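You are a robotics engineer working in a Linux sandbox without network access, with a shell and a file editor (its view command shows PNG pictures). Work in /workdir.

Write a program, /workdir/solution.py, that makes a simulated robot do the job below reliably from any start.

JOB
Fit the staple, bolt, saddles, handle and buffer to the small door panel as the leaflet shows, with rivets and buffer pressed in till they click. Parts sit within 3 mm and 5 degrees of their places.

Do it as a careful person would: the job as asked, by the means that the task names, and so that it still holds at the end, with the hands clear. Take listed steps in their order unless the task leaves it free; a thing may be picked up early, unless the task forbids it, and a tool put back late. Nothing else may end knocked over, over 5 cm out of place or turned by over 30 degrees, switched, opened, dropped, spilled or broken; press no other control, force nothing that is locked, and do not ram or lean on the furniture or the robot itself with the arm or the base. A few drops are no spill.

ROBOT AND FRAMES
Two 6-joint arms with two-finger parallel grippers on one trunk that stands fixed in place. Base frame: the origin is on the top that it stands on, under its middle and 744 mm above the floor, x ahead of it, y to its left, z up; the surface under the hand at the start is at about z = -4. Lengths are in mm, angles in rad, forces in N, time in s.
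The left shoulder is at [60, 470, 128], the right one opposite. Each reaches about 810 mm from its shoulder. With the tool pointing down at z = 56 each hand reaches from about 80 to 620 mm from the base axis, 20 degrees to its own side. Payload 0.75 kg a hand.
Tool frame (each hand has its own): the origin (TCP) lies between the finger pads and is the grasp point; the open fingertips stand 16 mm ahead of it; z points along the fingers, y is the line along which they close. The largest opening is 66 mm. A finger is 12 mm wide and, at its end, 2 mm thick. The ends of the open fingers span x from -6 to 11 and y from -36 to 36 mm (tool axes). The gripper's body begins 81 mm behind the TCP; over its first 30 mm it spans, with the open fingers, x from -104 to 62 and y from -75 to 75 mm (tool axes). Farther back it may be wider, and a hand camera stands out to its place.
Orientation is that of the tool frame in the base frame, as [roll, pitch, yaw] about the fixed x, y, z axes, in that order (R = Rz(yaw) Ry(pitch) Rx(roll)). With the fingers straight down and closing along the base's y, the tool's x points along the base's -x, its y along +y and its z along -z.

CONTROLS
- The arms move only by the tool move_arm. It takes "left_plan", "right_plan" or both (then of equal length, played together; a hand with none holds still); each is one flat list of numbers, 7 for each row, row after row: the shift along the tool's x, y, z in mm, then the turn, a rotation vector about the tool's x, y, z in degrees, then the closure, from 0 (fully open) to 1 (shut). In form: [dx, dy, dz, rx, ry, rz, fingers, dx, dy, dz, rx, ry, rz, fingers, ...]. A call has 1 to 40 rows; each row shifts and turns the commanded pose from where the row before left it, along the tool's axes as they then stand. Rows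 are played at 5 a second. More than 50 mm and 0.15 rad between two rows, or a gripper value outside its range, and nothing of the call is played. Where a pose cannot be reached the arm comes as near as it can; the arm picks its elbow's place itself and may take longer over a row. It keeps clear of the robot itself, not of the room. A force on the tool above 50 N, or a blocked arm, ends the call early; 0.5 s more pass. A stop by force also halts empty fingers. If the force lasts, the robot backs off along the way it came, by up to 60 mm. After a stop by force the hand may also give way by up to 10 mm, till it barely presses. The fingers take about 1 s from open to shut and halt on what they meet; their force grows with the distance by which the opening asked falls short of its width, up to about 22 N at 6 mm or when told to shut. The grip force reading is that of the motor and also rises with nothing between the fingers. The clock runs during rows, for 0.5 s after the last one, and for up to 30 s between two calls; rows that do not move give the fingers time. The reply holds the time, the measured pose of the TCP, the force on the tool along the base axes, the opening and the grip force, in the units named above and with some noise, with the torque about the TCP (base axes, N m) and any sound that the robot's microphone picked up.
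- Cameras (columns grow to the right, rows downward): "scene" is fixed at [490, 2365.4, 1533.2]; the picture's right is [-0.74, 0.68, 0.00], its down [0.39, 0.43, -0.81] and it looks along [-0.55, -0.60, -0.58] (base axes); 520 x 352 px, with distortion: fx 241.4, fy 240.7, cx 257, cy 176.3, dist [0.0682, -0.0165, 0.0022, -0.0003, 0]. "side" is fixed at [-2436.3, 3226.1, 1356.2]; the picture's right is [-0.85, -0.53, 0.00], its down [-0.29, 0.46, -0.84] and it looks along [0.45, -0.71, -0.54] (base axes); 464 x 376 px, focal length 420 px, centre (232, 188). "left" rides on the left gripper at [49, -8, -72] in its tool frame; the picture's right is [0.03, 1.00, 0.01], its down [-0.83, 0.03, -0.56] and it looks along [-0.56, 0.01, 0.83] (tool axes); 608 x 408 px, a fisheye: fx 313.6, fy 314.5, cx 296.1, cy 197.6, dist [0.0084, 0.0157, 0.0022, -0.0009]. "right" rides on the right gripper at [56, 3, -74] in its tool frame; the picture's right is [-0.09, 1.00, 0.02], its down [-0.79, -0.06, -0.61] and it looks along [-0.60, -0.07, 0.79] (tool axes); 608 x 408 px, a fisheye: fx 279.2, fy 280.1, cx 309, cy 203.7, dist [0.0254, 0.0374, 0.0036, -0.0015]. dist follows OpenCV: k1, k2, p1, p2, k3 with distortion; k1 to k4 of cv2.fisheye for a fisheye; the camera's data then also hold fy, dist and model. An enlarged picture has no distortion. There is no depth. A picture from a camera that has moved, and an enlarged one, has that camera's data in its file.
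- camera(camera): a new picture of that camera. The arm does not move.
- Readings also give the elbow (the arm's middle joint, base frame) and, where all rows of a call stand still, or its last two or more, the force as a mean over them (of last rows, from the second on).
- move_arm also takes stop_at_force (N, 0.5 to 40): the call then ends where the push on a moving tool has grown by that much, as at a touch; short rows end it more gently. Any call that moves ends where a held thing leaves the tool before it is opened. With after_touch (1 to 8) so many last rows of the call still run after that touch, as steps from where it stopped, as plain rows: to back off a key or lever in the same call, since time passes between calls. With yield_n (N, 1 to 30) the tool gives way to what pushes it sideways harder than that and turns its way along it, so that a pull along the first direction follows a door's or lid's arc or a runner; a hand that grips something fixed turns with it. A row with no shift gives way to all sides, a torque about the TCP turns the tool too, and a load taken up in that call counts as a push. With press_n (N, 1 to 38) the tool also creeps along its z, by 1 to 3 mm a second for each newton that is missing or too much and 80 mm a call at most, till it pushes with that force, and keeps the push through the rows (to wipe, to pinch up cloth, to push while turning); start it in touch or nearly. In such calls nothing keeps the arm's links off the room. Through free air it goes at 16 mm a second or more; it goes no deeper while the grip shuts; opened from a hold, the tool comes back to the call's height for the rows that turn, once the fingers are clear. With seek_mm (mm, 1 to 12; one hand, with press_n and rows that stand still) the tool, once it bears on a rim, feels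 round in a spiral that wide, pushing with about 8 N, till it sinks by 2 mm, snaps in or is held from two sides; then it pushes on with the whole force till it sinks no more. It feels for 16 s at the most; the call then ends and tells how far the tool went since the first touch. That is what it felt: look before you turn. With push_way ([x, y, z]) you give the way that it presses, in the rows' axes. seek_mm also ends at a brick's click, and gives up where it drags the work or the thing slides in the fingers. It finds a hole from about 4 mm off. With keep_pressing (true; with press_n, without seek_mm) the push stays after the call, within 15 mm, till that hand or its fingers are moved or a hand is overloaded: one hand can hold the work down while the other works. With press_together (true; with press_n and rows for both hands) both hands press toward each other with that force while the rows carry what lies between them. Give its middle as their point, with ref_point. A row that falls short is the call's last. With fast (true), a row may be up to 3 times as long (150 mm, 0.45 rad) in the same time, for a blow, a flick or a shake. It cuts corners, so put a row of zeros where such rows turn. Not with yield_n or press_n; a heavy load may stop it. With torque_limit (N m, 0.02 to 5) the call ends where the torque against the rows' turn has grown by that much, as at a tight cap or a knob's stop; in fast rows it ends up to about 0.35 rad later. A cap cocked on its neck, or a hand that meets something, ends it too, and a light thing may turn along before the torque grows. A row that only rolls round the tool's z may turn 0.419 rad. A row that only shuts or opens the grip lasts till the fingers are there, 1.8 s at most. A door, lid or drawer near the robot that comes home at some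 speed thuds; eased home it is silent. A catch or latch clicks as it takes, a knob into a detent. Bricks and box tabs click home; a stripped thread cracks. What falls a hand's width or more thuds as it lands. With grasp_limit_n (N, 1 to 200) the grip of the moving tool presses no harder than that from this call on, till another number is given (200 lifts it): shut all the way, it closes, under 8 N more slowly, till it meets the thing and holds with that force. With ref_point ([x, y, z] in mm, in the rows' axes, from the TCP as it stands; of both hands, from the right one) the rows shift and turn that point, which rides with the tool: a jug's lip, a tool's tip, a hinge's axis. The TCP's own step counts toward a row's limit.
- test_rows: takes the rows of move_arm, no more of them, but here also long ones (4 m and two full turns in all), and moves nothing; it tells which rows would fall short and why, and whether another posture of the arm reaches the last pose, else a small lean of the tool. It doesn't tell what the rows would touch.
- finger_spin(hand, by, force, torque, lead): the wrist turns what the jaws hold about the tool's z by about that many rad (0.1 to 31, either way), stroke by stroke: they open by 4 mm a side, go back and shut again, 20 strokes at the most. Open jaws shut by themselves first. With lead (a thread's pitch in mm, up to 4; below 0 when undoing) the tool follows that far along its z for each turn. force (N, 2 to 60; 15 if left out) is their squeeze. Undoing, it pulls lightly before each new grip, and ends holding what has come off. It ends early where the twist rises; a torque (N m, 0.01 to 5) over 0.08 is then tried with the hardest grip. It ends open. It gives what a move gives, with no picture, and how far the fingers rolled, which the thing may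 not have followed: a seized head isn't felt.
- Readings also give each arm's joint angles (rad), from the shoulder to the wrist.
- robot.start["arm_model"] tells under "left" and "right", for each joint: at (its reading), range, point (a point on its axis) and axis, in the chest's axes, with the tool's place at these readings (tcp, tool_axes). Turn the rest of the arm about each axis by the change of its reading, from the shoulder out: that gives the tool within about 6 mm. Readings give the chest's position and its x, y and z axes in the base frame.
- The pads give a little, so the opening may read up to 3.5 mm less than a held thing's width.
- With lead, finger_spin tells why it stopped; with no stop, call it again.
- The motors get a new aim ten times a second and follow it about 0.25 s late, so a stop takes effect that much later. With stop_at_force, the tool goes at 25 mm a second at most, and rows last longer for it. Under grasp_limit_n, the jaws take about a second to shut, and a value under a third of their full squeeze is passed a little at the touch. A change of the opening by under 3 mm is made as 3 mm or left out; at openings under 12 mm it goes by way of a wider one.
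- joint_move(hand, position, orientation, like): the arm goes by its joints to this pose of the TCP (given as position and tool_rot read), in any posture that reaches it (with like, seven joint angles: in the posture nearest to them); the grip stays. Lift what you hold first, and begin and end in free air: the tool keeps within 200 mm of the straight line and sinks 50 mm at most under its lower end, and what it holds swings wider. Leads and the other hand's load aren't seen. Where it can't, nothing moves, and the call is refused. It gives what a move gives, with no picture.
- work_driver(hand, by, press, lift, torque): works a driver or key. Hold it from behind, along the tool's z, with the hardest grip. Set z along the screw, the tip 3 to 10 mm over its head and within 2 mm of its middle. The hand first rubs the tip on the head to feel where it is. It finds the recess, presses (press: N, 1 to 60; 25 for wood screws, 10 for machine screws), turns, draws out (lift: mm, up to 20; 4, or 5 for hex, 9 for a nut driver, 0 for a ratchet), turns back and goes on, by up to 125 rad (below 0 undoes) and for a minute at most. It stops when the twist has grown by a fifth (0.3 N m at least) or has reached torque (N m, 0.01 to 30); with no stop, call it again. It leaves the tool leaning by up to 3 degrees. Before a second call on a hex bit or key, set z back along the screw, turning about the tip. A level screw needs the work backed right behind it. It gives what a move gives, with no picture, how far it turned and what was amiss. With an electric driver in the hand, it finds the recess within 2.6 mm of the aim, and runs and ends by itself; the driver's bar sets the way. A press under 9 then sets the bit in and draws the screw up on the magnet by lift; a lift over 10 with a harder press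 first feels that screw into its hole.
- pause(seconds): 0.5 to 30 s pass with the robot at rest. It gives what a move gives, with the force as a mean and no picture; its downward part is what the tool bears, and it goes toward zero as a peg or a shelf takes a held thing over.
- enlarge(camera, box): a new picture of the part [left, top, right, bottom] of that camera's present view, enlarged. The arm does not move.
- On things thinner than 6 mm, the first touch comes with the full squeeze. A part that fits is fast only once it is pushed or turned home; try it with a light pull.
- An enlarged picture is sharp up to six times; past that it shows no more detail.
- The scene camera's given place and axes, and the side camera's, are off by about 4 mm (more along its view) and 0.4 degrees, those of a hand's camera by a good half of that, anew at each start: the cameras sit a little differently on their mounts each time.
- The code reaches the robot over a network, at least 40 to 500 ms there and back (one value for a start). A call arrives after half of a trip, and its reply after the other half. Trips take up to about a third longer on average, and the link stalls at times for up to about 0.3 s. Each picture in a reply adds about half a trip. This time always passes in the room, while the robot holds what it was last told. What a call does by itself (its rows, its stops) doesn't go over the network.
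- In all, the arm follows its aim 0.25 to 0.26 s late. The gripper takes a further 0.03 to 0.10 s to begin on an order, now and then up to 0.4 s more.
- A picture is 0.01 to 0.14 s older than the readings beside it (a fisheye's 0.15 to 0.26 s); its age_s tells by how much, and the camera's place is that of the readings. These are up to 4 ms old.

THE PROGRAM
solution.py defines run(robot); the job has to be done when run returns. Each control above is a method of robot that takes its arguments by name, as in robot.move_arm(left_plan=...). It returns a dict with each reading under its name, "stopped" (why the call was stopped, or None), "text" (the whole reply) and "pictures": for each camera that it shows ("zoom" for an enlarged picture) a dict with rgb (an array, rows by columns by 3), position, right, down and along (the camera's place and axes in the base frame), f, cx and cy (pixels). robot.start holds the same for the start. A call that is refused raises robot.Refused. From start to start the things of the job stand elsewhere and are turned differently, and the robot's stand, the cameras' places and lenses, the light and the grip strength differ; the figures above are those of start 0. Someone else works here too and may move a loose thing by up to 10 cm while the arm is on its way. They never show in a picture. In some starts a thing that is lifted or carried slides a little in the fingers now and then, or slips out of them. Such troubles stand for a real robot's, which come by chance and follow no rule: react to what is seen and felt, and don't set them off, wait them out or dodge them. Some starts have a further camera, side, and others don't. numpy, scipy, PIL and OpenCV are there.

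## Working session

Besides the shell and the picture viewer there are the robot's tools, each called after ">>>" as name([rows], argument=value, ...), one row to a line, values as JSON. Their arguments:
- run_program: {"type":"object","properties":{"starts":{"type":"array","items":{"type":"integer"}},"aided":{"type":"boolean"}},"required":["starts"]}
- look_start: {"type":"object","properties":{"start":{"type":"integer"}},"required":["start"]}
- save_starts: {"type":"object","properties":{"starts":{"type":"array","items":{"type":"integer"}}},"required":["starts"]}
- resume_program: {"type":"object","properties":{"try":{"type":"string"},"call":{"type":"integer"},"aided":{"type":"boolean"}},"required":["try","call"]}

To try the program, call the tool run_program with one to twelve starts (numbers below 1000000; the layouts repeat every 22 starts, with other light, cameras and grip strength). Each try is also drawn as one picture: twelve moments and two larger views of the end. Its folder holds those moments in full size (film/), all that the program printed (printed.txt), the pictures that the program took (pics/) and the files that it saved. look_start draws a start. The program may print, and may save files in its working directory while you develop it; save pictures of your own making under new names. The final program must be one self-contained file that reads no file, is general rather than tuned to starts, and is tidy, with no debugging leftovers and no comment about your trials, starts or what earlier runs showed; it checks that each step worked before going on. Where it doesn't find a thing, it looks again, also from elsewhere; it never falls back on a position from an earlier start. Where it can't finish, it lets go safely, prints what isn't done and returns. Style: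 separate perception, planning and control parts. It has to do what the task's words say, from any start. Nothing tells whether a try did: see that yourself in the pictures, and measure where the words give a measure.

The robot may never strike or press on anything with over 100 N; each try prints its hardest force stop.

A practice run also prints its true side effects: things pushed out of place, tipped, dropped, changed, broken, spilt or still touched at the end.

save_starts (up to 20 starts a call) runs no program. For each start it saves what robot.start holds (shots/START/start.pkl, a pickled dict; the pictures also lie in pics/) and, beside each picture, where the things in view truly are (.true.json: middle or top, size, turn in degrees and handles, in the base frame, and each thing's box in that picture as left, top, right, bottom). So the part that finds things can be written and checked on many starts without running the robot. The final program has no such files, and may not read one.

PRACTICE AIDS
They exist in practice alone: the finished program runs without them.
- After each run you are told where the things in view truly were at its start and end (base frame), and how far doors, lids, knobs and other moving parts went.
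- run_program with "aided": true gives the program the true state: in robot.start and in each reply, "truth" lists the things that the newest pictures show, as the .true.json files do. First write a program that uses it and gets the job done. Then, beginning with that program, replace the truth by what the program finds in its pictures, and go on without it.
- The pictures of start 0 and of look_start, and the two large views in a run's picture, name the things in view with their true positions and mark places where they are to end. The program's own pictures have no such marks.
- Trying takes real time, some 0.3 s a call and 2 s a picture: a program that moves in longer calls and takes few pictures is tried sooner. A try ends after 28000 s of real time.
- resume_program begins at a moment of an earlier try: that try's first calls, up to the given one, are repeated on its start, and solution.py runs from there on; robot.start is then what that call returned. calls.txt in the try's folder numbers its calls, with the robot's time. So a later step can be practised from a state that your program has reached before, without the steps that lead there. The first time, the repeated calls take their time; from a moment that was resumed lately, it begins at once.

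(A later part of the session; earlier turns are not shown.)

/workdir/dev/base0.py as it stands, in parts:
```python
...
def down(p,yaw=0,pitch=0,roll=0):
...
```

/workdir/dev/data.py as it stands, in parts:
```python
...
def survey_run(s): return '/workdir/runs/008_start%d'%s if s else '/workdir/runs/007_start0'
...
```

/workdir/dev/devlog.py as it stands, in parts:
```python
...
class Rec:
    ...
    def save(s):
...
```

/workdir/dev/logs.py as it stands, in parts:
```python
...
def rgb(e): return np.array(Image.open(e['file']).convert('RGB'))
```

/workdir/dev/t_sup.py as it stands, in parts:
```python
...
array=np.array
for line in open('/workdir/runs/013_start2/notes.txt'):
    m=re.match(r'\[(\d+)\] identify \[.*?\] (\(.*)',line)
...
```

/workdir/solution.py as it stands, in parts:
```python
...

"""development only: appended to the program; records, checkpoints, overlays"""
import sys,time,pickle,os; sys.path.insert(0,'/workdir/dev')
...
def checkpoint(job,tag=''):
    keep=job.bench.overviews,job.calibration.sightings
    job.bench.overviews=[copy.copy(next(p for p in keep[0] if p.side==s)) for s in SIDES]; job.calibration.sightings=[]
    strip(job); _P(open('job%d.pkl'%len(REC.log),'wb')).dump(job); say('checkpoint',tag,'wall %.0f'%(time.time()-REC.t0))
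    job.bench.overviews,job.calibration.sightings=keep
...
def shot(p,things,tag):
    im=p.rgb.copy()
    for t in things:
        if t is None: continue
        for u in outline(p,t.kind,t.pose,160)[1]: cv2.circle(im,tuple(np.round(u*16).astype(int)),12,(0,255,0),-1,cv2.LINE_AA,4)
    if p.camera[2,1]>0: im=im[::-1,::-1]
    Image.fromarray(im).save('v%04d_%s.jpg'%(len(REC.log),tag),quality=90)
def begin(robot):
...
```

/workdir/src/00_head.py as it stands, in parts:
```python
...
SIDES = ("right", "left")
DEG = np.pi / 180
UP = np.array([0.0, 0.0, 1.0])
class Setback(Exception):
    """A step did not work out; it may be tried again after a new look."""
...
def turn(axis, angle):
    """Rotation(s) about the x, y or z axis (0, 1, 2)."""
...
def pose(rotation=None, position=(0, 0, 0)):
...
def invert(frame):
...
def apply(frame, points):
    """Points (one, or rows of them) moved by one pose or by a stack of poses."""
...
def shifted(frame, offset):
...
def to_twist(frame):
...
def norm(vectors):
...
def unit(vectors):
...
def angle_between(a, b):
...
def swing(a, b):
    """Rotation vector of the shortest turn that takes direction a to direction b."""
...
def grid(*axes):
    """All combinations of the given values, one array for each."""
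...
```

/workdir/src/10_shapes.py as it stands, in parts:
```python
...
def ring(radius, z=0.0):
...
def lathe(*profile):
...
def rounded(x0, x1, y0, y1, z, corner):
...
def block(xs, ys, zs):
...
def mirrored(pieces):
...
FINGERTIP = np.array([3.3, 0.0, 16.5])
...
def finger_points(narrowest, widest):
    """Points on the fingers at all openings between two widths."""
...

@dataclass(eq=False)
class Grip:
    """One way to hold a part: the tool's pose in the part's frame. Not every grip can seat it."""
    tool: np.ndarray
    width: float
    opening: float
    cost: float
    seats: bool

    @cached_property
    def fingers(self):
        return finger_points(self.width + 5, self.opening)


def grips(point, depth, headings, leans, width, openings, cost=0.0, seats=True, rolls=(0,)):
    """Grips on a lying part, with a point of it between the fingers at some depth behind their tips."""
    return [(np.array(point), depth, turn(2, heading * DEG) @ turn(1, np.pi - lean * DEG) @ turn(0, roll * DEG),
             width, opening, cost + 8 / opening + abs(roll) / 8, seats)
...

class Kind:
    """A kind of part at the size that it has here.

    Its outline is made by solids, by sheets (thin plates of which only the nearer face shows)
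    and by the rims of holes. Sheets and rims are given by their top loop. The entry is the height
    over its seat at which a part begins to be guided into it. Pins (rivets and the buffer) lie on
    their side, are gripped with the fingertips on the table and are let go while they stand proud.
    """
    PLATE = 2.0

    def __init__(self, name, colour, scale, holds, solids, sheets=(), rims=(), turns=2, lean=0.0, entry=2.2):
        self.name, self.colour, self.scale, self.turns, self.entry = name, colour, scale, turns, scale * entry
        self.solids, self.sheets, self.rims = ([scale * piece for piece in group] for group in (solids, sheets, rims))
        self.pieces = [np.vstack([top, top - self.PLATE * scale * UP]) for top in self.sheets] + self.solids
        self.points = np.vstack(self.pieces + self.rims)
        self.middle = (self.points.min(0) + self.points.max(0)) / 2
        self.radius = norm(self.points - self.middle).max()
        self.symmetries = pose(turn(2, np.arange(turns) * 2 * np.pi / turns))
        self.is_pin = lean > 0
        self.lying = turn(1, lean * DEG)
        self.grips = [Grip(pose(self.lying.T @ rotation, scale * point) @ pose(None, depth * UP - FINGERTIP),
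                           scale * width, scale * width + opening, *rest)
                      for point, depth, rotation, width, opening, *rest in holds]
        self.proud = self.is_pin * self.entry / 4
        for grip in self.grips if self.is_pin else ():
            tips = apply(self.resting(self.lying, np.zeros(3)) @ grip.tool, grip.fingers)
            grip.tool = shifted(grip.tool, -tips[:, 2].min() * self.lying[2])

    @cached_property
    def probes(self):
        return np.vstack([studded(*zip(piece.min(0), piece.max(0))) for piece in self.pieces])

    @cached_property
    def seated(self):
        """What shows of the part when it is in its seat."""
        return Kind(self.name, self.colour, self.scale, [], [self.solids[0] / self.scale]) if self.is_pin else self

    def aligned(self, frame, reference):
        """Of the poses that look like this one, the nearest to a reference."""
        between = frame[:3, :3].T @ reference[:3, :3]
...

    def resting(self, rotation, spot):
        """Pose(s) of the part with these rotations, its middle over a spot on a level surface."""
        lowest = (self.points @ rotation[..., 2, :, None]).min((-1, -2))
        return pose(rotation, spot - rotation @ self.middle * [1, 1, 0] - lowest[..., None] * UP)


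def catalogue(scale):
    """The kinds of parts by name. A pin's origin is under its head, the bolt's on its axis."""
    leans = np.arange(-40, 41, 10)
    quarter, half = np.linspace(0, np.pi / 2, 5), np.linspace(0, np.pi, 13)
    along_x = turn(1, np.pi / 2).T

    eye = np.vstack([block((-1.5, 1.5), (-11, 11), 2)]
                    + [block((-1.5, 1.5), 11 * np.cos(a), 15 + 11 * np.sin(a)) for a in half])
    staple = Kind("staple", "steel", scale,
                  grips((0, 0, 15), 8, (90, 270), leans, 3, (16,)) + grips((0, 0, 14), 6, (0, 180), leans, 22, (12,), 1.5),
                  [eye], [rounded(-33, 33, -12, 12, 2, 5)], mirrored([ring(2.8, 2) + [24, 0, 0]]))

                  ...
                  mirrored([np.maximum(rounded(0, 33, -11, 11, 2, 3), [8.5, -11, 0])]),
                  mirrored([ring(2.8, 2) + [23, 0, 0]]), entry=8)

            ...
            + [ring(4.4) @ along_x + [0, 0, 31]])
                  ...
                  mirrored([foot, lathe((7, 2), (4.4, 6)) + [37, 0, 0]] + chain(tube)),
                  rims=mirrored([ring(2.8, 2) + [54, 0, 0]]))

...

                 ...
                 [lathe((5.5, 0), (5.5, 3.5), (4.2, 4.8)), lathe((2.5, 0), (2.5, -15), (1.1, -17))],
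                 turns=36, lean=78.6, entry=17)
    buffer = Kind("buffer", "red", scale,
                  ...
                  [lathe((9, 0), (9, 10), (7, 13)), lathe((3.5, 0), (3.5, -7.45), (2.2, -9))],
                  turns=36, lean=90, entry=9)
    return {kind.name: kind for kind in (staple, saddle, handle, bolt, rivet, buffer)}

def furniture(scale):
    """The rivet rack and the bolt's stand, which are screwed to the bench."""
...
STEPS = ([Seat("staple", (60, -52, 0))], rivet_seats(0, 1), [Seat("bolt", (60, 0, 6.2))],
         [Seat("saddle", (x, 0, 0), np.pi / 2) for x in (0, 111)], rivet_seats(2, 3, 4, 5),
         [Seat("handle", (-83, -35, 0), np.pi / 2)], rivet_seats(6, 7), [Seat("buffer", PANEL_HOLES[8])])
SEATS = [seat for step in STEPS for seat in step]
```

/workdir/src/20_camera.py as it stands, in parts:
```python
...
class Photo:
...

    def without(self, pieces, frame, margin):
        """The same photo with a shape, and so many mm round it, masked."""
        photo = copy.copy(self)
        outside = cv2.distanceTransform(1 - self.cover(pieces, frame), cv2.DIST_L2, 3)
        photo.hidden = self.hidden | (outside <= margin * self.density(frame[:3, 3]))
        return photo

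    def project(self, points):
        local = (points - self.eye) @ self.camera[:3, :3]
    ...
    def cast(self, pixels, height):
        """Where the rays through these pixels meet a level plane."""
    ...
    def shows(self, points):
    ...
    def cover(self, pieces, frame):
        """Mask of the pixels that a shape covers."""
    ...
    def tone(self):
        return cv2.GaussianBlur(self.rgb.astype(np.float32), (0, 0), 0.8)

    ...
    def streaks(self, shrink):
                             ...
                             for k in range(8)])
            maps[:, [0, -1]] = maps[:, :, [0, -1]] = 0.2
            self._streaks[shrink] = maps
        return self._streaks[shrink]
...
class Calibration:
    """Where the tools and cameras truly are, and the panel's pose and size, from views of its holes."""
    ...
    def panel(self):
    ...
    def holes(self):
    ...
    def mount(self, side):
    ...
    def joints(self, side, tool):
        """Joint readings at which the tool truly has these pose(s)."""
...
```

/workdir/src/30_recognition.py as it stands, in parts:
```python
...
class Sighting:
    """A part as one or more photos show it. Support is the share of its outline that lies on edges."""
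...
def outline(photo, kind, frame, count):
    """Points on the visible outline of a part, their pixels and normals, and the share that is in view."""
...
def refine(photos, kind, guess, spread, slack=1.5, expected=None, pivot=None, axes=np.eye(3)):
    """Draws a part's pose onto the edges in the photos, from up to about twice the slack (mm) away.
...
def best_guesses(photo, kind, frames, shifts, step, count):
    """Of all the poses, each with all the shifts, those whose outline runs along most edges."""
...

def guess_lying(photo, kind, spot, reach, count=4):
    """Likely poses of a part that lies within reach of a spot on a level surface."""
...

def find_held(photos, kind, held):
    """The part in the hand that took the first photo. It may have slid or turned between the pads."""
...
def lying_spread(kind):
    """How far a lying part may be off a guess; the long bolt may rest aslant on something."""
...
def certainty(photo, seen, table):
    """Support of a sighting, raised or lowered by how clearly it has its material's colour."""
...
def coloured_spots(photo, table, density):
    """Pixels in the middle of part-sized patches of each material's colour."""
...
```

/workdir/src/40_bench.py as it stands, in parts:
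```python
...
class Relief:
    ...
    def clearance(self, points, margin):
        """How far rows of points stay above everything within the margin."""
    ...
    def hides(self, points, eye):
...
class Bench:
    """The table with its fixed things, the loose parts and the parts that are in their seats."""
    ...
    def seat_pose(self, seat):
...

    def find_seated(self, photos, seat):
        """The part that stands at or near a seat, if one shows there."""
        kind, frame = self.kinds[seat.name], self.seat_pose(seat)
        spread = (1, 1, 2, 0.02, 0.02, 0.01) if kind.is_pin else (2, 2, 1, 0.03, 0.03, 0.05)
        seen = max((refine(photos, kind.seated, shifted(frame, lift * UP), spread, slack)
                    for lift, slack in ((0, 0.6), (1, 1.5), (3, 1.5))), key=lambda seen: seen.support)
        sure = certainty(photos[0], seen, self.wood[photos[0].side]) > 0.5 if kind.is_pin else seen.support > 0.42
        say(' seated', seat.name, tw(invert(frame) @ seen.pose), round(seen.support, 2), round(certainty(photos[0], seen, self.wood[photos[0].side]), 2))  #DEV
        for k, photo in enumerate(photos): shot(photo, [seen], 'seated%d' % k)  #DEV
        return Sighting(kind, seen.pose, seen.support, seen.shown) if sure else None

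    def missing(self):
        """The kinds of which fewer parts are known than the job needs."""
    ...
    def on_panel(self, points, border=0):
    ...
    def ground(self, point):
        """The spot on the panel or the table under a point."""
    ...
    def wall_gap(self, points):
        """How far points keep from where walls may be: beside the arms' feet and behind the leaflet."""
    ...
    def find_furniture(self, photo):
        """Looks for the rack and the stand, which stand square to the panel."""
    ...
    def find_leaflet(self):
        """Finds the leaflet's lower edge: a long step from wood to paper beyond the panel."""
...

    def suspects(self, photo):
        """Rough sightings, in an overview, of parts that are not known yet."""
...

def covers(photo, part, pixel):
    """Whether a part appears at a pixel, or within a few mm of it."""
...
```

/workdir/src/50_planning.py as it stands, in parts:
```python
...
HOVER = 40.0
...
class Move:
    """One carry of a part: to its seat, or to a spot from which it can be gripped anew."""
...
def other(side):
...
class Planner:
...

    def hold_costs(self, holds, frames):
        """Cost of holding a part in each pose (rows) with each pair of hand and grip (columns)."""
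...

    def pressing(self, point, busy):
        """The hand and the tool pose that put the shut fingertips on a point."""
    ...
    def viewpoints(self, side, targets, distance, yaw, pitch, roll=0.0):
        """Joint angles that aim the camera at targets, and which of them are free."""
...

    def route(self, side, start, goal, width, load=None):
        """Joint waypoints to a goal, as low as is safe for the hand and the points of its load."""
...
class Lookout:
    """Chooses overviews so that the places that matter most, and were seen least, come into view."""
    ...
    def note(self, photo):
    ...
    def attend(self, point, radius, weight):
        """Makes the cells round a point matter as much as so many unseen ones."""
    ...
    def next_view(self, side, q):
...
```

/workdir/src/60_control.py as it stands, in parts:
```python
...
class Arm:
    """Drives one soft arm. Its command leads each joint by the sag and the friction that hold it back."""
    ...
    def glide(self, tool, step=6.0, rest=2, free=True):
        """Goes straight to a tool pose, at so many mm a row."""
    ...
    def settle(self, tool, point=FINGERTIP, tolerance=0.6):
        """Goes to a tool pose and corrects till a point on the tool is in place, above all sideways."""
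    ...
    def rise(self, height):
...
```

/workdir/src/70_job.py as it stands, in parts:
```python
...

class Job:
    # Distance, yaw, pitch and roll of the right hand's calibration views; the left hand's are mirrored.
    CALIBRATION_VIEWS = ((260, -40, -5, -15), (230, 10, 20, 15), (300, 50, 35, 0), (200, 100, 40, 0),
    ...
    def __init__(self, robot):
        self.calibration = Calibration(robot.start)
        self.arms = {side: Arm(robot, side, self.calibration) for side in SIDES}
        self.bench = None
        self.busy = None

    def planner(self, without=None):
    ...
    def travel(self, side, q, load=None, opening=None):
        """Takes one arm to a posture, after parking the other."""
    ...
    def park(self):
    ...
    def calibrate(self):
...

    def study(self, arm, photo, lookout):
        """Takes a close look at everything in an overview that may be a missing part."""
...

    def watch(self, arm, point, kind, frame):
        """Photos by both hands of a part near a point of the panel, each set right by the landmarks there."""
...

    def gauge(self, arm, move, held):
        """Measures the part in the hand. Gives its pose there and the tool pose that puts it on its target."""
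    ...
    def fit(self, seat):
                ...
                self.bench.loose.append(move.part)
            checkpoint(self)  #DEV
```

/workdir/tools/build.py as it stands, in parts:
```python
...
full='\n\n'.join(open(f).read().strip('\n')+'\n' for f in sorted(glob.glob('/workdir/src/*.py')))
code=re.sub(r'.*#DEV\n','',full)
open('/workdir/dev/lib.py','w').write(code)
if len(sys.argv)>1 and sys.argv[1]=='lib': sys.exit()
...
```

View /tmp/m.jpg

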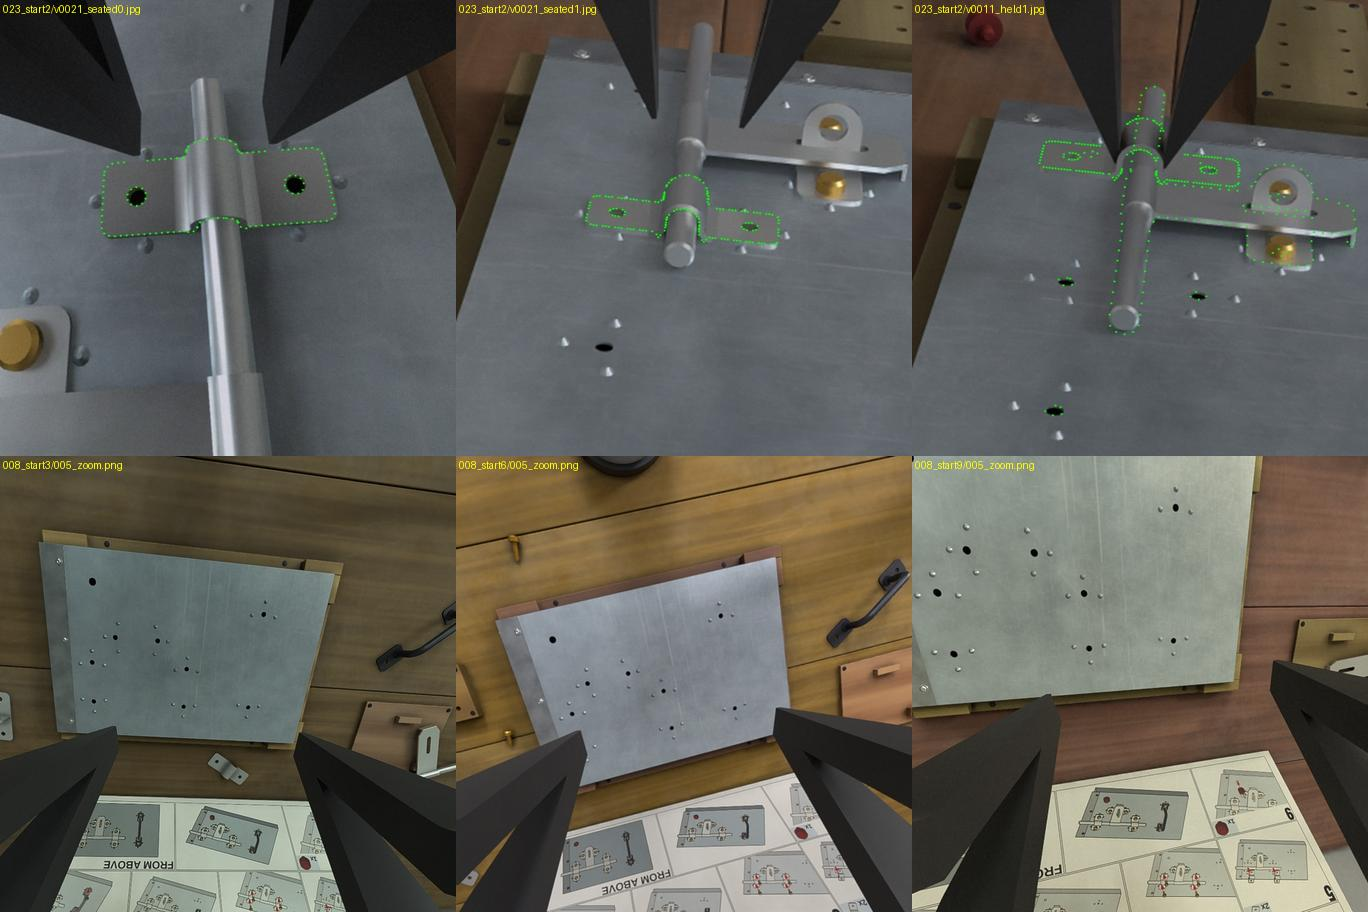

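```bash
cd /workdir; cp -r src /tmp/src_023; python3 - <<'E'
import re
def sub(f,a,b,n=1):
    s=open(f).read(); assert s.count(a)>=1,(f,a); open(f,'w').write(s.replace(a,b) if n==0 else s.replace(a,b,n))
def between(f,a,b,new):
    s=open(f).read(); i=s.index(a); j=s.index(b,i) if b else len(s); open(f,'w').write(s[:i]+new+s[j:])
open('/workdir/tools/ed.py','w').write('''def sub(f,a,b,n=1):
    f='/workdir/src/'+f if '/' not in f else f
    s=open(f).read(); assert s.count(a)>=1,(f,a); open(f,'w').write(s.replace(a,b) if n==0 else s.replace(a,b,n))
def between(f,a,b,new):
    f='/workdir/src/'+f if '/' not in f else f
    s=open(f).read(); i=s.index(a); j=s.index(b,i+1) if b else len(s); open(f,'w').write(s[:i]+new+s[j:])
H,S,C,R,B,P,K,J='00_head.py 10_shapes.py 20_camera.py 30_recognition.py 40_bench.py 50_planning.py 60_control.py 70_job.py'.split()
''')
E
cat > /tmp/e.py <<'E'
import sys; sys.path.insert(0,'/workdir/tools')
from ed import *
# ---- shapes
between(S,'class Kind:','    @cached_property\n    def probes','''class Kind:
    """A kind of part at the size that it has here.

    Its outline is made by solids, by sheets (thin plates of which only the nearer face shows)
    and by the rims of holes. Sheets and rims are given by their top loop. The entry is the height
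    over its seat at which a part begins to be guided into it. Pins (rivets and the buffer) lie on
    their side, are gripped with the fingertips on the table and are let go while they stand proud.
    Upsets are the other faces that it may rest on, and the spare grips take it up from those.
    """
    PLATE = 2.0

    def __init__(self, name, colour, scale, holds, solids, sheets=(), rims=(), turns=2, lean=0.0, entry=2.2,
                 upsets=(), spare=()):
        self.name, self.colour, self.scale, self.turns, self.entry = name, colour, scale, turns, scale * entry
        self.solids, self.sheets, self.rims = ([scale * piece for piece in group] for group in (solids, sheets, rims))
        self.pieces = [np.vstack([top, top - self.PLATE * scale * UP]) for top in self.sheets] + self.solids
        self.points = np.vstack(self.pieces + self.rims)
        self.middle = (self.points.min(0) + self.points.max(0)) / 2
        self.radius = norm(self.points - self.middle).max()
        self.symmetries = pose(turn(2, np.arange(turns) * 2 * np.pi / turns))
        self.is_pin = lean > 0
        self.proud = self.is_pin * self.entry / 4
        self.lying = turn(1, lean * DEG)
        self.faces = [self.lying] + [turn(axis, angle * DEG) for axis, angle in upsets]
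        self.grips = [Grip(pose(self.lying.T @ rotation, scale * point) @ pose(None, depth * UP - FINGERTIP),
                           scale * width, scale * width + opening, *rest)
                      for point, depth, rotation, width, opening, *rest in [*holds, *spare]]
        for grip in self.grips[:len(holds) * self.is_pin]:
            tips = apply(self.resting(self.lying, np.zeros(3)) @ grip.tool, grip.fingers)
            grip.tool = shifted(grip.tool, -tips[:, 2].min() * self.lying[2])

''')
sub(S,'''    def resting(self''','''    def rolled_level(self, frame):
        """The same pose; a pin's is rolled about its axis till its y axis is level."""
        return frame @ pose(turn(2, self.is_pin * np.arctan2(-frame[2, 1], -frame[2, 0])))

    def distance(self, frame, reference):
        """How far any point of the part is from where it would be in a reference pose."""
        return norm(apply(self.aligned(frame, reference), self.points) - apply(reference, self.points)).max()

    def resting(self''')
sub(S,'''[eye], [rounded(-33, 33, -12, 12, 2, 5)], mirrored([ring(2.8, 2) + [24, 0, 0]]))''',
'''[eye], [rounded(-33, 33, -12, 12, 2, 5)], mirrored([ring(2.8, 2) + [24, 0, 0]]),
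                  upsets=((0, 94), (1, 143)),
                  spare=(grips((0, 0, 16), 5, (90, 270), (-85, -60, 60, 85), 3, (16,), 3, False)
                         + grips((0, 0, 3), 4, (0, 180), all_round, 24, (12,), 4, False)))''')
sub(S,'''mirrored([ring(2.8, 2) + [23, 0, 0]]), entry=8)''','''mirrored([ring(2.8, 2) + [23, 0, 0]]), entry=8, upsets=((0, 90), (1, 159)),
                  spare=(grips((0, 0, 9), 2, (90, 270), (-65, -50, 50, 65), 15.4, (12,), 3, False)
                         + grips((0, 0, 6), 4, (0, 180), all_round, 22, (12,), 4, False)))''')
sub(S,'''rims=mirrored([ring(2.8, 2) + [54, 0, 0]]))''','''rims=mirrored([ring(2.8, 2) + [54, 0, 0]]), upsets=((0, 103),),
                  spare=(grips((0, 0, 31), 2.5, (0, 180), (0,), 8.8, (8,), 4, False, (-100, -85, 85, 100))
                         + [grip for x in (-37, 37)
                            for grip in grips((x, 0, 13), 3, (90, 270), (-75, -62, -55, 55, 62, 75), 8.8, (9,), 3, False)]))''')
sub(S,'''turns=36, lean=78.6, entry=17)''','''turns=36, lean=78.6, entry=17, upsets=((1, 180),),
                 spare=grips((0, 0, -7), 3, (0, 180), all_round, 5, (10,), 8, False))''')
sub(S,'''turns=36, lean=90, entry=9)''','''turns=36, lean=90, entry=9, upsets=((1, 180), (1, 53)),
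                  spare=grips((0, 0, 4), 3, (0, 180), all_round, 18, (10,), 8, False))''')
sub(S,"    leans = np.arange(-40, 41, 10)\n    quarter","    leans, all_round = np.arange(-40, 41, 10), np.arange(0, 360, 20)\n    quarter")
# ---- camera
between(C,'    def without(','    def project','''    def without(self, pieces, frame, margin):
        """The same photo with a shape, and so many mm round it, masked."""
        photo = copy.copy(self)
        outside = cv2.distanceTransform(1 - self.cover(pieces, frame), cv2.DIST_L2, 3)
        photo.hidden, photo._streaks = self.hidden | (outside <= margin * self.density(frame[:3, 3])), {}
        return photo

''')
sub(C,'''            maps[:, [0, -1]] = maps[:, :, [0, -1]] = 0.2
''','''            hidden = cv2.resize(self.hidden, small.shape[1::-1], interpolation=cv2.INTER_NEAREST) > 0
            maps[:, [0, -1]] = maps[:, :, [0, -1]] = maps[:, hidden] = 0.25
''')
# ---- recognition
between(R,'def guess_lying','def find_held','''def guess_lying(photo, kind, face, spot, reach, count=4):
    """Likely poses of a part that lies on a face, within reach of a spot on a level surface."""
    step = np.clip(kind.radius / 25, 1.0, 3.0)
    around = np.pi if kind.turns == 2 and face is kind.lying else 2 * np.pi
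    rotations = turn(2, np.arange(0, around, 2.2 * step / kind.radius)) @ face
    span = np.arange(-reach, reach + step, 1.2 * step)
    shifts = block(span, span, 0)
    return best_guesses(photo, kind, kind.resting(rotations, spot), shifts[norm(shifts) <= reach], step, count)


def find_anyhow(photos, kind, point):
    """The part near a point, in whatever attitude and at whatever height, from two close photos."""
    step = np.clip(kind.radius / 22, 1.0, 3.5)
    count = 3000 if kind.turns < 3 else 500
    rotations = Rotation.random(count, random_state=0).as_matrix()
    tilts = Rotation.from_rotvec(np.random.default_rng(0).normal(0, 0.13, (count, 3))).as_matrix()
    faces = np.array(kind.faces)[np.arange(count) % len(kind.faces)]
    rotations = np.vstack([rotations, turn(2, np.linspace(0, 2 * np.pi, count)) @ tilts @ faces])
    span = np.arange(-7, 7.1) * 1.3 * step
    across = block(span, span, 0) @ photos[0].camera[:3, :3].T
    guesses = []
    for score, frame in best_guesses(photos[0], kind, pose(rotations, point - rotations @ kind.middle), across, step, 150):
        along = np.arange(-30, 30, step)[:, None] * unit(apply(frame, kind.middle) - photos[0].eye)
        guesses += [(score + more, guess) for more, guess in best_guesses(photos[1], kind, frame[None], along, step, 1)]
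    sightings = []
    for _, guess in sorted(guesses, key=lambda guess: -guess[0])[:20]:
        seen = refine(photos, kind, guess, (10, 10, 10, 0.3, 0.3, 0.3), 1.3 * step)
        seen.support = np.mean([refine([photo], kind, seen.pose, (1, 1, 1, 0.01, 0.01, 0.01), 0.7).support
                                for photo in photos])
        sightings.append(seen)
    return max(sightings, key=lambda seen: seen.support * min(1, 0.4 + seen.shown), default=None)


''')
# ---- bench
between(B,'    def find_seated','    def missing','''    def find_seated(self, photos, seat):
        """The part that stands at or near a seat, if one shows there."""
        kind, frame = self.kinds[seat.name], self.seat_pose(seat)
        spread = (1, 1, 2, 0.02, 0.02, 0.01) if kind.is_pin else (2, 2, 1, 0.03, 0.03, 0.05)
        seen = max((refine(photos, kind.seated, shifted(frame, lift * UP), spread, slack)
                    for lift, slack in ((0, 0.6), (1, 1.5), (3, 1.5))), key=lambda seen: seen.support)
        sure = certainty(photos[0], seen, self.wood[photos[0].side]) > 0.5 if kind.is_pin else seen.support > 0.36
        say(' seated', seat.name, tw(invert(frame) @ seen.pose), round(kind.distance(seen.pose, frame), 2), round(seen.support, 2), round(certainty(photos[0], seen, self.wood[photos[0].side]), 2))  #DEV
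        for k, photo in enumerate(photos): shot(photo, [seen], 'seated%d' % k)  #DEV
        return Sighting(kind, seen.pose, seen.support, seen.shown) if sure else None

''')
between(B,'    def suspects','def covers','''    def suspects(self, photo, thorough):
        """Rough sightings, in an overview, of parts that are not known yet."""
        relief, wood = self.relief(), self.wood[photo.side]
        density = photo.density(photo.cast(np.array(photo.rgb.shape[:2]) / 2, self.level))
        found = []
        for colour, pixel in coloured_spots(photo, wood, np.clip(density, 0.8, 3)):
            spot = photo.cast(pixel, self.panel[2, 3] + 4) - 4 * UP
            if not self.on_panel(spot):
                spot = photo.cast(pixel, self.level + 4) - 4 * UP
            elif colour == "steel":
                continue
            if relief.height(spot, 1) > spot[2] + 40 or self.wall_gap(spot) < -20 or spot[0] < -90:
                continue
            known = found + self.loose + list(self.fitted.values())
            if any(covers(photo, part, pixel) for part in known if part.kind.colour == colour or not thorough):
                continue
            seen = self.identify(photo, [kind for kind in self.missing() if kind.colour == colour], spot, 0.4, thorough)
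            if seen and seen.support > 0.36 and (thorough or relief.clearance(apply(seen.pose, seen.kind.points), 1) > -20):
                found.append(seen)
        return sorted(found + (self.strays(photo) if thorough else []), key=lambda seen: -seen.support)

    def strays(self, photo):
        """Rough sightings of missing steel parts on the panel, whose colour they share."""
        kinds = [kind for kind in self.missing() if kind.colour == "steel"]
        spots = apply(self.panel, self.scale * block(np.arange(-130, 140, 52), np.arange(-110, 50, 50), 0))
        spots = spots[photo.shows(spots)]
        for part in self.loose + list(self.fitted.values()):
            if part.kind in kinds:
                photo = photo.without(part.kind.pieces, part.pose, 2)
        sightings = [self.identify(photo, [kind], spot, 32 / kind.radius, True) for kind in kinds for spot in spots]
        return sorted((seen for seen in sightings if seen and seen.shown > 0.5), key=lambda seen: -seen.support)[:1]

    def identify(self, photo, kinds, spot, stray, thorough=False):
        """The best fitting part of these kinds that lies near a spot, if any is likely."""
        sightings = [refine([photo], kind, guess, lying_spread(kind), 0.5 + kind.radius / 30)
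                     for kind in kinds for face in kind.faces[:None if thorough else 1]
                     for score, guess in guess_lying(photo, kind, face, spot, 7 + stray * kind.radius)
                     if score > (0.45 if thorough else 0.55)]
        sightings = [seen for seen in sightings if certainty(photo, seen, self.wood[photo.side]) > 0.52]
        return max(sightings, key=lambda seen: seen.support + 0.2 * (seen.kind.name == "bolt"), default=None)

    def find_again(self, photo, part):
        """A loose part in a close photo, if it is still about where it was."""
        kind, step = part.kind, np.clip(part.kind.radius / 25, 1.0, 2.0)
        span = np.arange(-8, 8.1) * step
        guesses = [guess for _, guess in best_guesses(photo, kind, part.pose[None], block(span, span, 0), step, 1)]
        sightings = [refine([photo], kind, guess, (20, 20, 0.3, 0.015, 0.015, 0.5), 0.5 + kind.radius / 30)
                     for guess in guesses + [part.pose]]
        sightings = [seen for seen in sightings if certainty(photo, seen, self.wood[photo.side]) > 0.52]
        anew = self.identify(photo, [kind], self.ground(part.middle), 15 / kind.radius)
        seen = max(sightings + [anew] * bool(anew), key=lambda seen: seen.support - 0.05 * (seen is anew), default=None)
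        return seen if seen and seen.support > max(0.36, 0.55 * part.support) and seen.shown > 0.3 else None

    def lies_plainly(self, seen):
        """Whether a part is clearly seen to lie on its usual face on the bare table or panel."""
        kind = seen.kind
        under = self.relief(seen).height(apply(seen.pose, kind.probes), 1).max()
        return (seen.support > 0.55 and under < self.ground(seen.middle)[2] + 1
                and abs(angle_between(seen.pose[:3, 2], UP) - angle_between(kind.lying[:, 2], UP)) < 4 * DEG)

    def grounded(self, seen, eye):
        """The part moved along the line of sight till it touches the table or panel, if it nearly does."""
        gap = apply(seen.pose, seen.kind.points)[:, 2].min() - self.ground(seen.middle)[2]
        ray = seen.middle - eye
        frame = shifted(seen.pose, -(gap < 3) * gap * ray / ray[2])
        return Sighting(seen.kind, seen.kind.rolled_level(frame), seen.support, seen.shown)


''')
# ---- planning
between(P,'    def hold_costs','    def pressing','''    def hold_costs(self, holds, frames, leeway=0.0):
        """Cost of holding a part in each pose (rows) with each pair of hand and grip (columns)."""
        return np.transpose([grip.cost / 2 + self.costs(side, frames @ grip.tool, grip.fingers, leeway)
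                             for side, grip in holds])

    def stopovers(self, kind, attitude, count):
        """Poses in which a part could be set down free on the table."""
        x, y, yaw = grid(np.arange(100, 541, 20), np.arange(-460, 461, 20), np.arange(0, 360, 15) * DEG)
        spots = np.column_stack([x, y, np.full(len(x), self.bench.level)])
        order = np.random.default_rng(0).permutation(len(x))[:15 * count]
        frames = kind.resting(turn(2, yaw[order]) @ attitude, spots[order])
        points = np.concatenate([apply(frames, kind.probes), spots[order, None] + lathe((12, 0), (26, 0))], 1)
        free = self.relief.height(points, 10).max(1) < self.bench.level + 1
        free &= abs(points[:, :, None, :2] - self.bench.shoulders[:, :2]).max(-1).min((1, 2)) > 140
        return frames[free & (points[..., 0].min(1) > 20)][:count]

    def next_move(self, part, seat, failed, detour, leeway):
        """The first carry of the cheapest way to a seat, straight or by a detour. Failed grips count against it."""
        kind = part.kind
        holds = list(itertools.product(SIDES, kind.grips))
        taking = self.hold_costs(holds, part.pose[None], leeway)[0] + [2 * failed.count(hold) for hold in holds]
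        keep = [k for k, (_, grip) in enumerate(holds) if grip.seats or k in np.argsort(taking)[:8]]
        holds, taking = [holds[k] for k in keep], taking[keep]
        targets = shifted(self.bench.seat_pose(seat), kind.proud * UP) @ kind.symmetries
        leaving = np.where([grip.seats for _, grip in holds], self.hold_costs(holds, targets, leeway), np.inf)
        if detour and np.isfinite(taking.min()):
            stops = self.stopovers(kind, kind.lying, 400)
            holding, onward = self.hold_costs(holds, stops), leaving
            for _ in range(3):
                onward = np.vstack([leaving, holding + 4 + (holding + onward.min(0)).min(1, keepdims=True)])
            targets, leaving = np.vstack([targets, stops]), onward
        total = taking + leaving
        target, hold = np.unravel_index(total.argmin(), total.shape)
        moves = [Move(part, *holds[hold], targets[target], target < kind.turns, total.min())]
        if detour and not np.isfinite(total.min()):
            moves += [self.laying(part, side, grip, invert(grip.tool), cost + 30)
                      for (side, grip), cost in zip(holds, taking) if np.isfinite(cost)]
        return min(moves, key=lambda move: move.cost)

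    def laying(self, part, side, grip, held, cost=0.0):
        """A carry that lets a part go, as it sits in the hand, as nearly on its usual face as can be."""
        kind, pointing = part.kind, held[2, :3]
        flat = min(kind.lying @ kind.symmetries[:, :3, :3], key=lambda attitude: attitude[2] @ pointing)
        best = Move(part, side, grip, part.pose, False, np.inf)
        for tilt in np.linspace(0, swing(flat @ pointing, -UP), 12):
            stops = self.stopovers(kind, Rotation.from_rotvec(tilt).as_matrix() @ flat, 150)
            sunk = self.bench.level - apply(stops @ invert(held), grip.fingers)[..., 2].min(initial=self.bench.level)
            stops = shifted(stops, sunk * UP)
            costs = (self.costs(side, stops @ invert(held), grip.fingers) + cost + 30 * norm(tilt) + sunk
                     + norm(stops[:, :3, 3] - part.middle) / 100)
            if costs.min(initial=np.inf) < best.cost:
                best = Move(part, side, grip, stops[costs.argmin()], False, costs.min())
        return best

''')
sub(P,'''    def route(self''','''    def two_views(self, target, distance):
        """A hand and two of its postures that show a target from above and from some 30 degrees aside."""
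        angles = grid(np.arange(-180, 180, 20) * DEG, np.arange(-45, 46, 15) * DEG, np.arange(-30, 31, 15) * DEG)
        choices = []
        for side in SIDES:
            q, free = self.viewpoints(side, target, distance, *angles)
            eyes = apply(self.calibration.tool(side, q), self.calibration.mount(side)[:3, 3])
            q, rays = q[free], eyes[free] - target
            hidden = self.relief.hides(target + ring(8, 2)[::3], eyes[free, None]).mean(1)
            costs = (4 * angle_between(rays, UP)[:, None] + 6 * abs(angle_between(rays[:, None], rays) - 32 * DEG)
                     + 0.5 * abs(q[:, None] - q).sum(2) + 2 * hidden + 2 * hidden[:, None] + 0.3 * abs(q[:, 3]))
            if len(q) > 1:
                choices.append((costs.min(), side, q[list(np.unravel_index(costs.argmin(), costs.shape))]))
        return min(choices, key=lambda choice: choice[0], default=(0, None, []))[1:]

    def route(self''')
# ---- job
between(J,'    def study','    def watch','''    def study(self, arm, photo, lookout, thorough):
        """Enlarges whatever in an overview may be a missing part. Gives those that remain in doubt."""
        bench, doubtful = self.bench, []
        for suspect in bench.suspects(photo, thorough):
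            if not self.candidates(suspect):
                continue
            if suspect.shown < 0.75:
                lookout.attend(suspect.middle, 25, 10 * suspect.support)
                continue
            close = arm.photo(suspect.middle, suspect.kind.radius + 20)
            seen = bench.identify(close, self.candidates(suspect), bench.ground(suspect.middle), 0.05, thorough)
            say(' suspect', suspect.kind.name, suspect.middle, round(suspect.support, 2), seen and (seen.kind.name, round(seen.support, 2), round(seen.shown, 2), bench.lies_plainly(seen)))  #DEV
            shot(close, [seen], 'study')  #DEV
            if seen and seen.shown > 0.7 and bench.lies_plainly(seen):
                bench.loose.append(bench.grounded(seen, close.eye))
            elif seen or (thorough and suspect.kind.colour != "brass"):
                doubtful.append(seen or suspect)
        return doubtful

    def candidates(self, suspect):
        """The missing kinds that a suspect may be; none if it is known already."""
        if any(norm(part.middle - suspect.middle) < 7 for part in self.bench.loose):
            return []
        return [kind for kind in self.bench.missing()
                if kind.colour == suspect.kind.colour and abs(kind.radius - suspect.kind.radius) < 20]

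    def examine(self, suspect):
        """Looks at a suspect closely from two sides and notes the part, if it is one."""
        bench, kinds, radius = self.bench, self.candidates(suspect), suspect.kind.radius
        side, views = self.planner().two_views(suspect.middle, 165 + radius) if kinds else (None, [])
        photos = [self.travel(side, q, opening=Arm.SPAN).photo(suspect.middle, radius + 30) for q in views]
        sightings = [find_anyhow(photos, kind, suspect.middle) for kind in kinds if photos]
        seen = max(filter(None, sightings), key=lambda seen: seen.support, default=None)
        if seen: say(' examined', seen.kind.name, seen.middle, 'tilt', round(angle_between(seen.pose[:3, 2], UP) / DEG), 'gap', round(apply(seen.pose, seen.kind.points)[:, 2].min() - bench.ground(seen.middle)[2], 1), round(seen.support, 2), round(certainty(photos[0], seen, bench.wood[side]), 2))  #DEV
        for k, photo in enumerate(photos): shot(photo, [seen], 'exam%d' % k)  #DEV
        if seen and seen.support > 0.42 and certainty(photos[0], seen, bench.wood[side]) > 0.6:
            bench.loose.append(bench.grounded(seen, photos[0].eye))

    def search(self, thorough, hint=None):
        """Takes overviews, first round a hint, till all parts are known."""
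        bench, lookout, doubtful, examined = self.bench, Lookout(self.planner()), [], []
        if hint is None:
            lookout.interest[bench.on_panel(lookout.cells)] *= 0.1
        else:
            lookout.attend(hint, 45, 5000)
            lookout.attend(hint, 130, 5000)
        for count in range(24):
            side = self.busy or SIDES[0]
            arm = self.travel(*lookout.next_view(side, self.arms[side].q), opening=Arm.SPAN)
            photo = arm.photo()
            say('overview', count, arm.side, [kind.name for kind in bench.missing()])  #DEV
            lookout.note(photo)
            if not thorough:
                bench.overviews.append(photo)
                bench.find_leaflet()
                bench.find_furniture(photo)
            doubtful += self.study(arm, photo, lookout, thorough)
            if thorough or all(bench.furniture.values()) or count > 10:
                for suspect in sorted(doubtful, key=lambda suspect: -suspect.support):
                    if sum(norm(suspect.middle - point) < 15 for point in examined) < 1 + count // 12:
                        examined.append(suspect.middle)
                        self.examine(suspect)
            if not bench.missing() and (thorough or all(bench.furniture.values())):
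                return

    def choose(self, seat):
        """The next carry for a seat, of the loose part that is easiest to bring there."""
        moves = []
        for detour, leeway, enough, bearable in ((False, 0, 4, 11), (True, 0, 14, np.inf), (True, 1.5, 14, np.inf)):
            for part in [part for part in self.bench.loose if part.kind.name == seat.name]:
                moves.append(self.planner(part).next_move(part, seat, self.failed, detour, leeway))
                if moves[-1].cost < enough:
                    break
            best = min(moves, key=lambda move: move.cost, default=None)
            if best and best.cost < bearable:
                say('move', seat.name, SEATS.index(seat), best.side, best.final, round(best.cost, 1), best.part.middle, 'grip', best.part.kind.grips.index(best.grip), 'to', best.target[:3, 3])  #DEV
                return best
        for move in moves:
            self.lose(move.part)
        raise Setback(f"no {seat.name} that can be gripped is in sight")

    def lose(self, part):
        """Forgets where a loose part lies, so that it is looked for again."""
        if part in self.bench.loose:
            self.bench.loose.remove(part)
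        self.hint = part.middle

    def approach(self, move):
        """Brings the hand over a part and looks again. Tells whether the part still lies as planned."""
        part, kind = move.part, move.part.kind
        over = self.calibration.joints(move.side, shifted(part.pose @ move.grip.tool, HOVER * UP))
        photo = self.travel(move.side, over, opening=move.grip.opening).photo(part.middle, kind.radius + 20)
        seen = self.bench.find_again(photo, part)
        shot(photo, [seen], 'pick')  #DEV
        if not seen:
            self.lose(part)
            raise Setback(f"the {kind.name} is no longer where it was")
        say(' pick moved', seen.middle - part.middle, round(kind.distance(seen.pose, part.pose), 1), round(seen.support, 2), round(seen.shown, 2), round(part.support, 2))  #DEV
        planned, part.pose = part.pose, kind.rolled_level(kind.aligned(seen.pose, part.pose))
        cost = self.planner(part).costs(move.side, (part.pose @ move.grip.tool)[None], move.grip.fingers, 1.5)[0]
        return kind.distance(part.pose, planned) < (8 if np.isfinite(cost) else 1)

    def pick(self, move):
        """Takes up the part that the hand is over."""
        arm, part, grip, kind = self.arms[move.side], move.part, move.grip, move.part.kind
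        tool = part.pose @ grip.tool
        self.lose(part)
        arm.glide(shifted(tool, 26 * UP))
        arm.settle(shifted(tool, 15 * UP), tolerance=0.9)
        arm.glide(shifted(tool, -2 * UP * kind.is_pin), 3.0, free=False)
        say(' at grip', apply(arm.tool, FINGERTIP) - apply(tool, FINGERTIP), arm.reply[arm.side + '_mean force'])  #DEV
        held = invert(arm.tool) @ part.pose
        held[1, 3] -= apply(held @ grip.tool, FINGERTIP)[1]
        arm.spread(0)
        say(' shut', arm.width, round(grip.width, 1), apply(arm.tool, FINGERTIP) - apply(tool, FINGERTIP))  #DEV
        if not grip.fits(arm.width):
            arm.spread(grip.opening)
            raise Setback(f"the grip on the {kind.name} failed")
        self.load = Load(move, held)
        arm.rise(HOVER)

''')
between(J,'    def gauge',None,'''    def gauge(self, arm, move):
        """Measures the part in the hand. Gives the tool pose that puts it on its target."""
        kind, load = move.part.kind, self.load
        if move.final and not move.grip.fits(arm.width):
            raise Setback(f"the {kind.name} has slipped in the hand")
        if move.final:
            photos = self.watch(arm, move.target[:3, 3], kind, arm.tool @ load.held)
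        else:
            photos = [arm.photo(apply(arm.tool @ load.held, kind.middle), kind.radius + 20)]
        seen = find_held(photos, kind, load.held)
        say(' held', tw(invert(photos[0].tool @ load.held) @ seen.pose), round(seen.support, 2), arm.width)  #DEV
        for k, photo in enumerate(photos): shot(photo, [seen] + MARKS[-1:] * int(move.final), 'held%d' % k)  #DEV
        if seen.support > 0.25:
            load.held = invert(photos[0].tool) @ seen.pose
        drift = arm.tool[:3, 3] - photos[0].tool[:3, 3]
        tool = kind.aligned(move.target, seen.pose) @ invert(load.held)
        if move.final and not np.isfinite(self.planner().costs(arm.side, tool[None], move.grip.fingers, 3)[0]):
            raise Setback(f"the {kind.name} cannot be seated as it sits in the hand")
        return shifted(tool, drift)

    def lower(self, arm, kind, tool, lenient):
        """Lowers a part into its seat; tells whether it went in."""
        entry, nose = kind.entry - kind.proud, apply(self.load.held, -kind.entry * kind.is_pin * UP)
        arm.glide(shifted(tool, (entry + 9) * UP))
        arm.settle(shifted(tool, (entry + 3.5) * UP), nose)
        for height in (entry - 7, -1) if kind.is_pin else (-2,):
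            arm.glide(shifted(tool, height * UP), 2.0, free=False)
            short = (apply(arm.tool, nose) - apply(tool, nose))[2]
            say(' down', apply(arm.tool, nose) - apply(tool, nose), round(height, 1), round(entry, 1), arm.reply[arm.side + '_mean force'])  #DEV
            if short > (entry - 3.5 if kind.is_pin else 1.4 + lenient):
                shot(arm.photo(apply(arm.tool, nose), 40), [], 'stuck0'); shot(self.arms[other(arm.side)].photo(apply(arm.tool, nose), 40), [], 'stuck1')  #DEV
                return False
        return True

    def place(self, move):
        """Carries the load to its target and lets go once it has gone all the way down."""
        kind, held = move.part.kind, self.load.held
        planned = move.target @ (move.grip.tool if move is self.load.move else invert(held))
        over = self.calibration.joints(move.side, shifted(planned, HOVER * UP))
        arm = self.travel(move.side, over, apply(held, kind.probes))
        for attempt in range(6):
            tool = self.gauge(arm, move)
            if not move.final:
                arm.glide(shifted(tool, 8 * UP))
                arm.glide(shifted(tool, -1.5 * UP), 2.0, free=False)
                break
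            if norm(to_twist(invert(arm.tool) @ tool)[3:]) > 7 * DEG:
                arm.glide(shifted(tool, HOVER * UP), rest=4)
            elif self.lower(arm, kind, tool, attempt >= 2):
                break
            else:
                arm.glide(shifted(tool, (kind.entry + 16) * UP), rest=4, free=False)
        else:
            raise Setback(f"the {kind.name} does not go into its seat")
        self.load, self.hint = None, move.target[:3, 3]
        arm.spread(move.grip.opening)
        arm.glide(shifted(tool, HOVER * UP), rest=4, free=False)

    def inspect(self, arm, seat):
        """Checks that a part is in its seat; a plate that sits amiss counts as loose."""
        bench, kind, frame = self.bench, self.bench.kinds[seat.name], self.bench.seat_pose(seat)
        bench.fitted.pop(seat, None)
        self.hint = frame[:3, 3]
        seen = bench.find_seated(self.watch(arm, frame[:3, 3], kind.seated, frame), seat)
        if seen and (kind.is_pin or kind.distance(seen.pose, frame) < 1.5 + kind.radius / 50):
            bench.fitted[seat] = seen
        elif seen:
            bench.loose.append(seen)
        return seen is not None

    def review(self, seat):
        """Inspects a seat from above and, if nothing shows there, from aside."""
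        point = apply(self.bench.seat_pose(seat), self.bench.kinds[seat.name].seated.middle)
        side, views = self.planner().two_views(point, 200)
        return any(self.inspect(self.travel(side, q, opening=Arm.SPAN), seat) for q in views)

    def carry(self, seat):
        """Brings a part to its seat, or one stage nearer to it."""
        for _ in range(4):
            move = self.choose(seat)
            if self.approach(move):
                break
        else:
            raise Setback(f"the {seat.name} does not lie as it seemed to")
        arm = self.arms[move.side]
        self.failed.append((move.side, move.grip))
        self.pick(move)
        clicks = arm.clicks
        self.place(move)
        if not move.final:
            move.part.pose = move.part.kind.rolled_level(move.target)
            if not self.bench.lies_plainly(Sighting(move.part.kind, move.target, 1, 1)):
                return self.search(True, self.hint)
            self.bench.loose.append(move.part)
        elif not (self.inspect(arm, seat) or self.review(seat)) or seat not in self.bench.fitted:
            raise Setback(f"the {seat.name} is not in its seat")
        elif arm.clicks > clicks:
            self.clicked.add(seat)
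        self.failed.pop()

    def press(self, seat):
        """Presses a pin till it clicks."""
        part = self.bench.fitted[seat]
        top = apply(self.bench.seat_pose(seat), part.kind.points[:, 2].max() * UP)
        side, tool = self.planner(part).pressing(top, self.busy)
        arm = self.travel(side, self.calibration.joints(side, shifted(tool, HOVER * UP)), opening=0)
        clicks = arm.clicks
        tool = shifted(tool, self.bench.drift(arm.photo(top, 60), top))
        arm.glide(shifted(tool, 14 * UP))
        arm.settle(shifted(tool, 7 * UP), tolerance=1.0)
        try:
            arm.press(tool)
        finally:
            if arm.clicks > clicks:
                self.clicked.add(seat)
        arm.rise(HOVER)
        if seat not in self.clicked:
            raise Setback(f"the {seat.name} did not click")

    def unload(self):
        """Lifts the working hand clear and lays down what it still holds."""
        arm = self.arms[self.busy or SIDES[0]]
        tips = apply(arm.tool, FINGERTIP)
        if self.load:
            self.hint = tips
            arm.spread(0)
            self.load = self.load if arm.width > 1 else None
        height = self.planner().relief.clearance(tips[None], 10)
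        if height < HOVER - 10:
            arm.rise(HOVER - max(height, 0))
        if self.load:
            move = self.load.move
            move = self.planner().laying(move.part, move.side, move.grip, self.load.held)
            if not np.isfinite(move.cost):
                raise Setback(f"there is no room to lay the {move.part.kind.name} down")
            self.place(move)

    def recover(self):
        """Takes stock after a setback: checks the parts that are not fast yet and looks for the missing ones."""
        self.unload()
        hint = self.hint
        if hint is not None and self.bench.on_panel(hint, -40):
            fast = max((SEATS.index(seat) for seat in self.clicked), default=-1)
            for seat in list(self.bench.fitted):
                if seat not in self.clicked and (SEATS.index(seat) > fast or self.bench.kinds[seat.name].is_pin):
                    self.review(seat)
        if self.bench.missing():
            self.search(True, hint)

    def open_seats(self):
        """The seats that still need work, in order. The pins of a step are all set before they are pressed."""
        fitted = self.bench.fitted if self.bench else {}
        return [seat for step in STEPS for seat in sorted(step, key=lambda seat: seat in fitted)
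                if seat not in fitted or (fitted[seat].kind.is_pin and seat not in self.clicked)]

    def advance(self, seat):
        if not self.bench:
            self.calibrate()
        elif not self.surveyed:
            self.bench.find_leaflet()
            self.search(False)
            self.surveyed = True
        elif seat in self.bench.fitted:
            self.press(seat)
        else:
            self.carry(seat)

    def assemble(self):
        tries, upset = dict.fromkeys(SEATS, 0), False
        while self.open_seats() and max(tries.values()) < self.PATIENCE:
            tries[self.open_seats()[0]] += 1
            try:
                if upset and self.surveyed:
                    self.recover()
                    checkpoint(self, 'recovered')  #DEV
                upset = False
                self.advance(self.open_seats()[0])
                checkpoint(self)  #DEV
            except (Setback, self.robot.Refused) as setback:
                print(f"Setback: {setback}")
                say('SETBACK', setback); checkpoint(self, 'upset'); watchdog()  #DEV
                upset = True

    def withdraw(self):
        """Lays down what is held and takes the hands away."""
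        for _ in range(3):
            try:
                if self.bench:
                    self.unload()
                return self.park()
            except (Setback, self.robot.Refused) as setback:
                print(f"Setback: {setback}")

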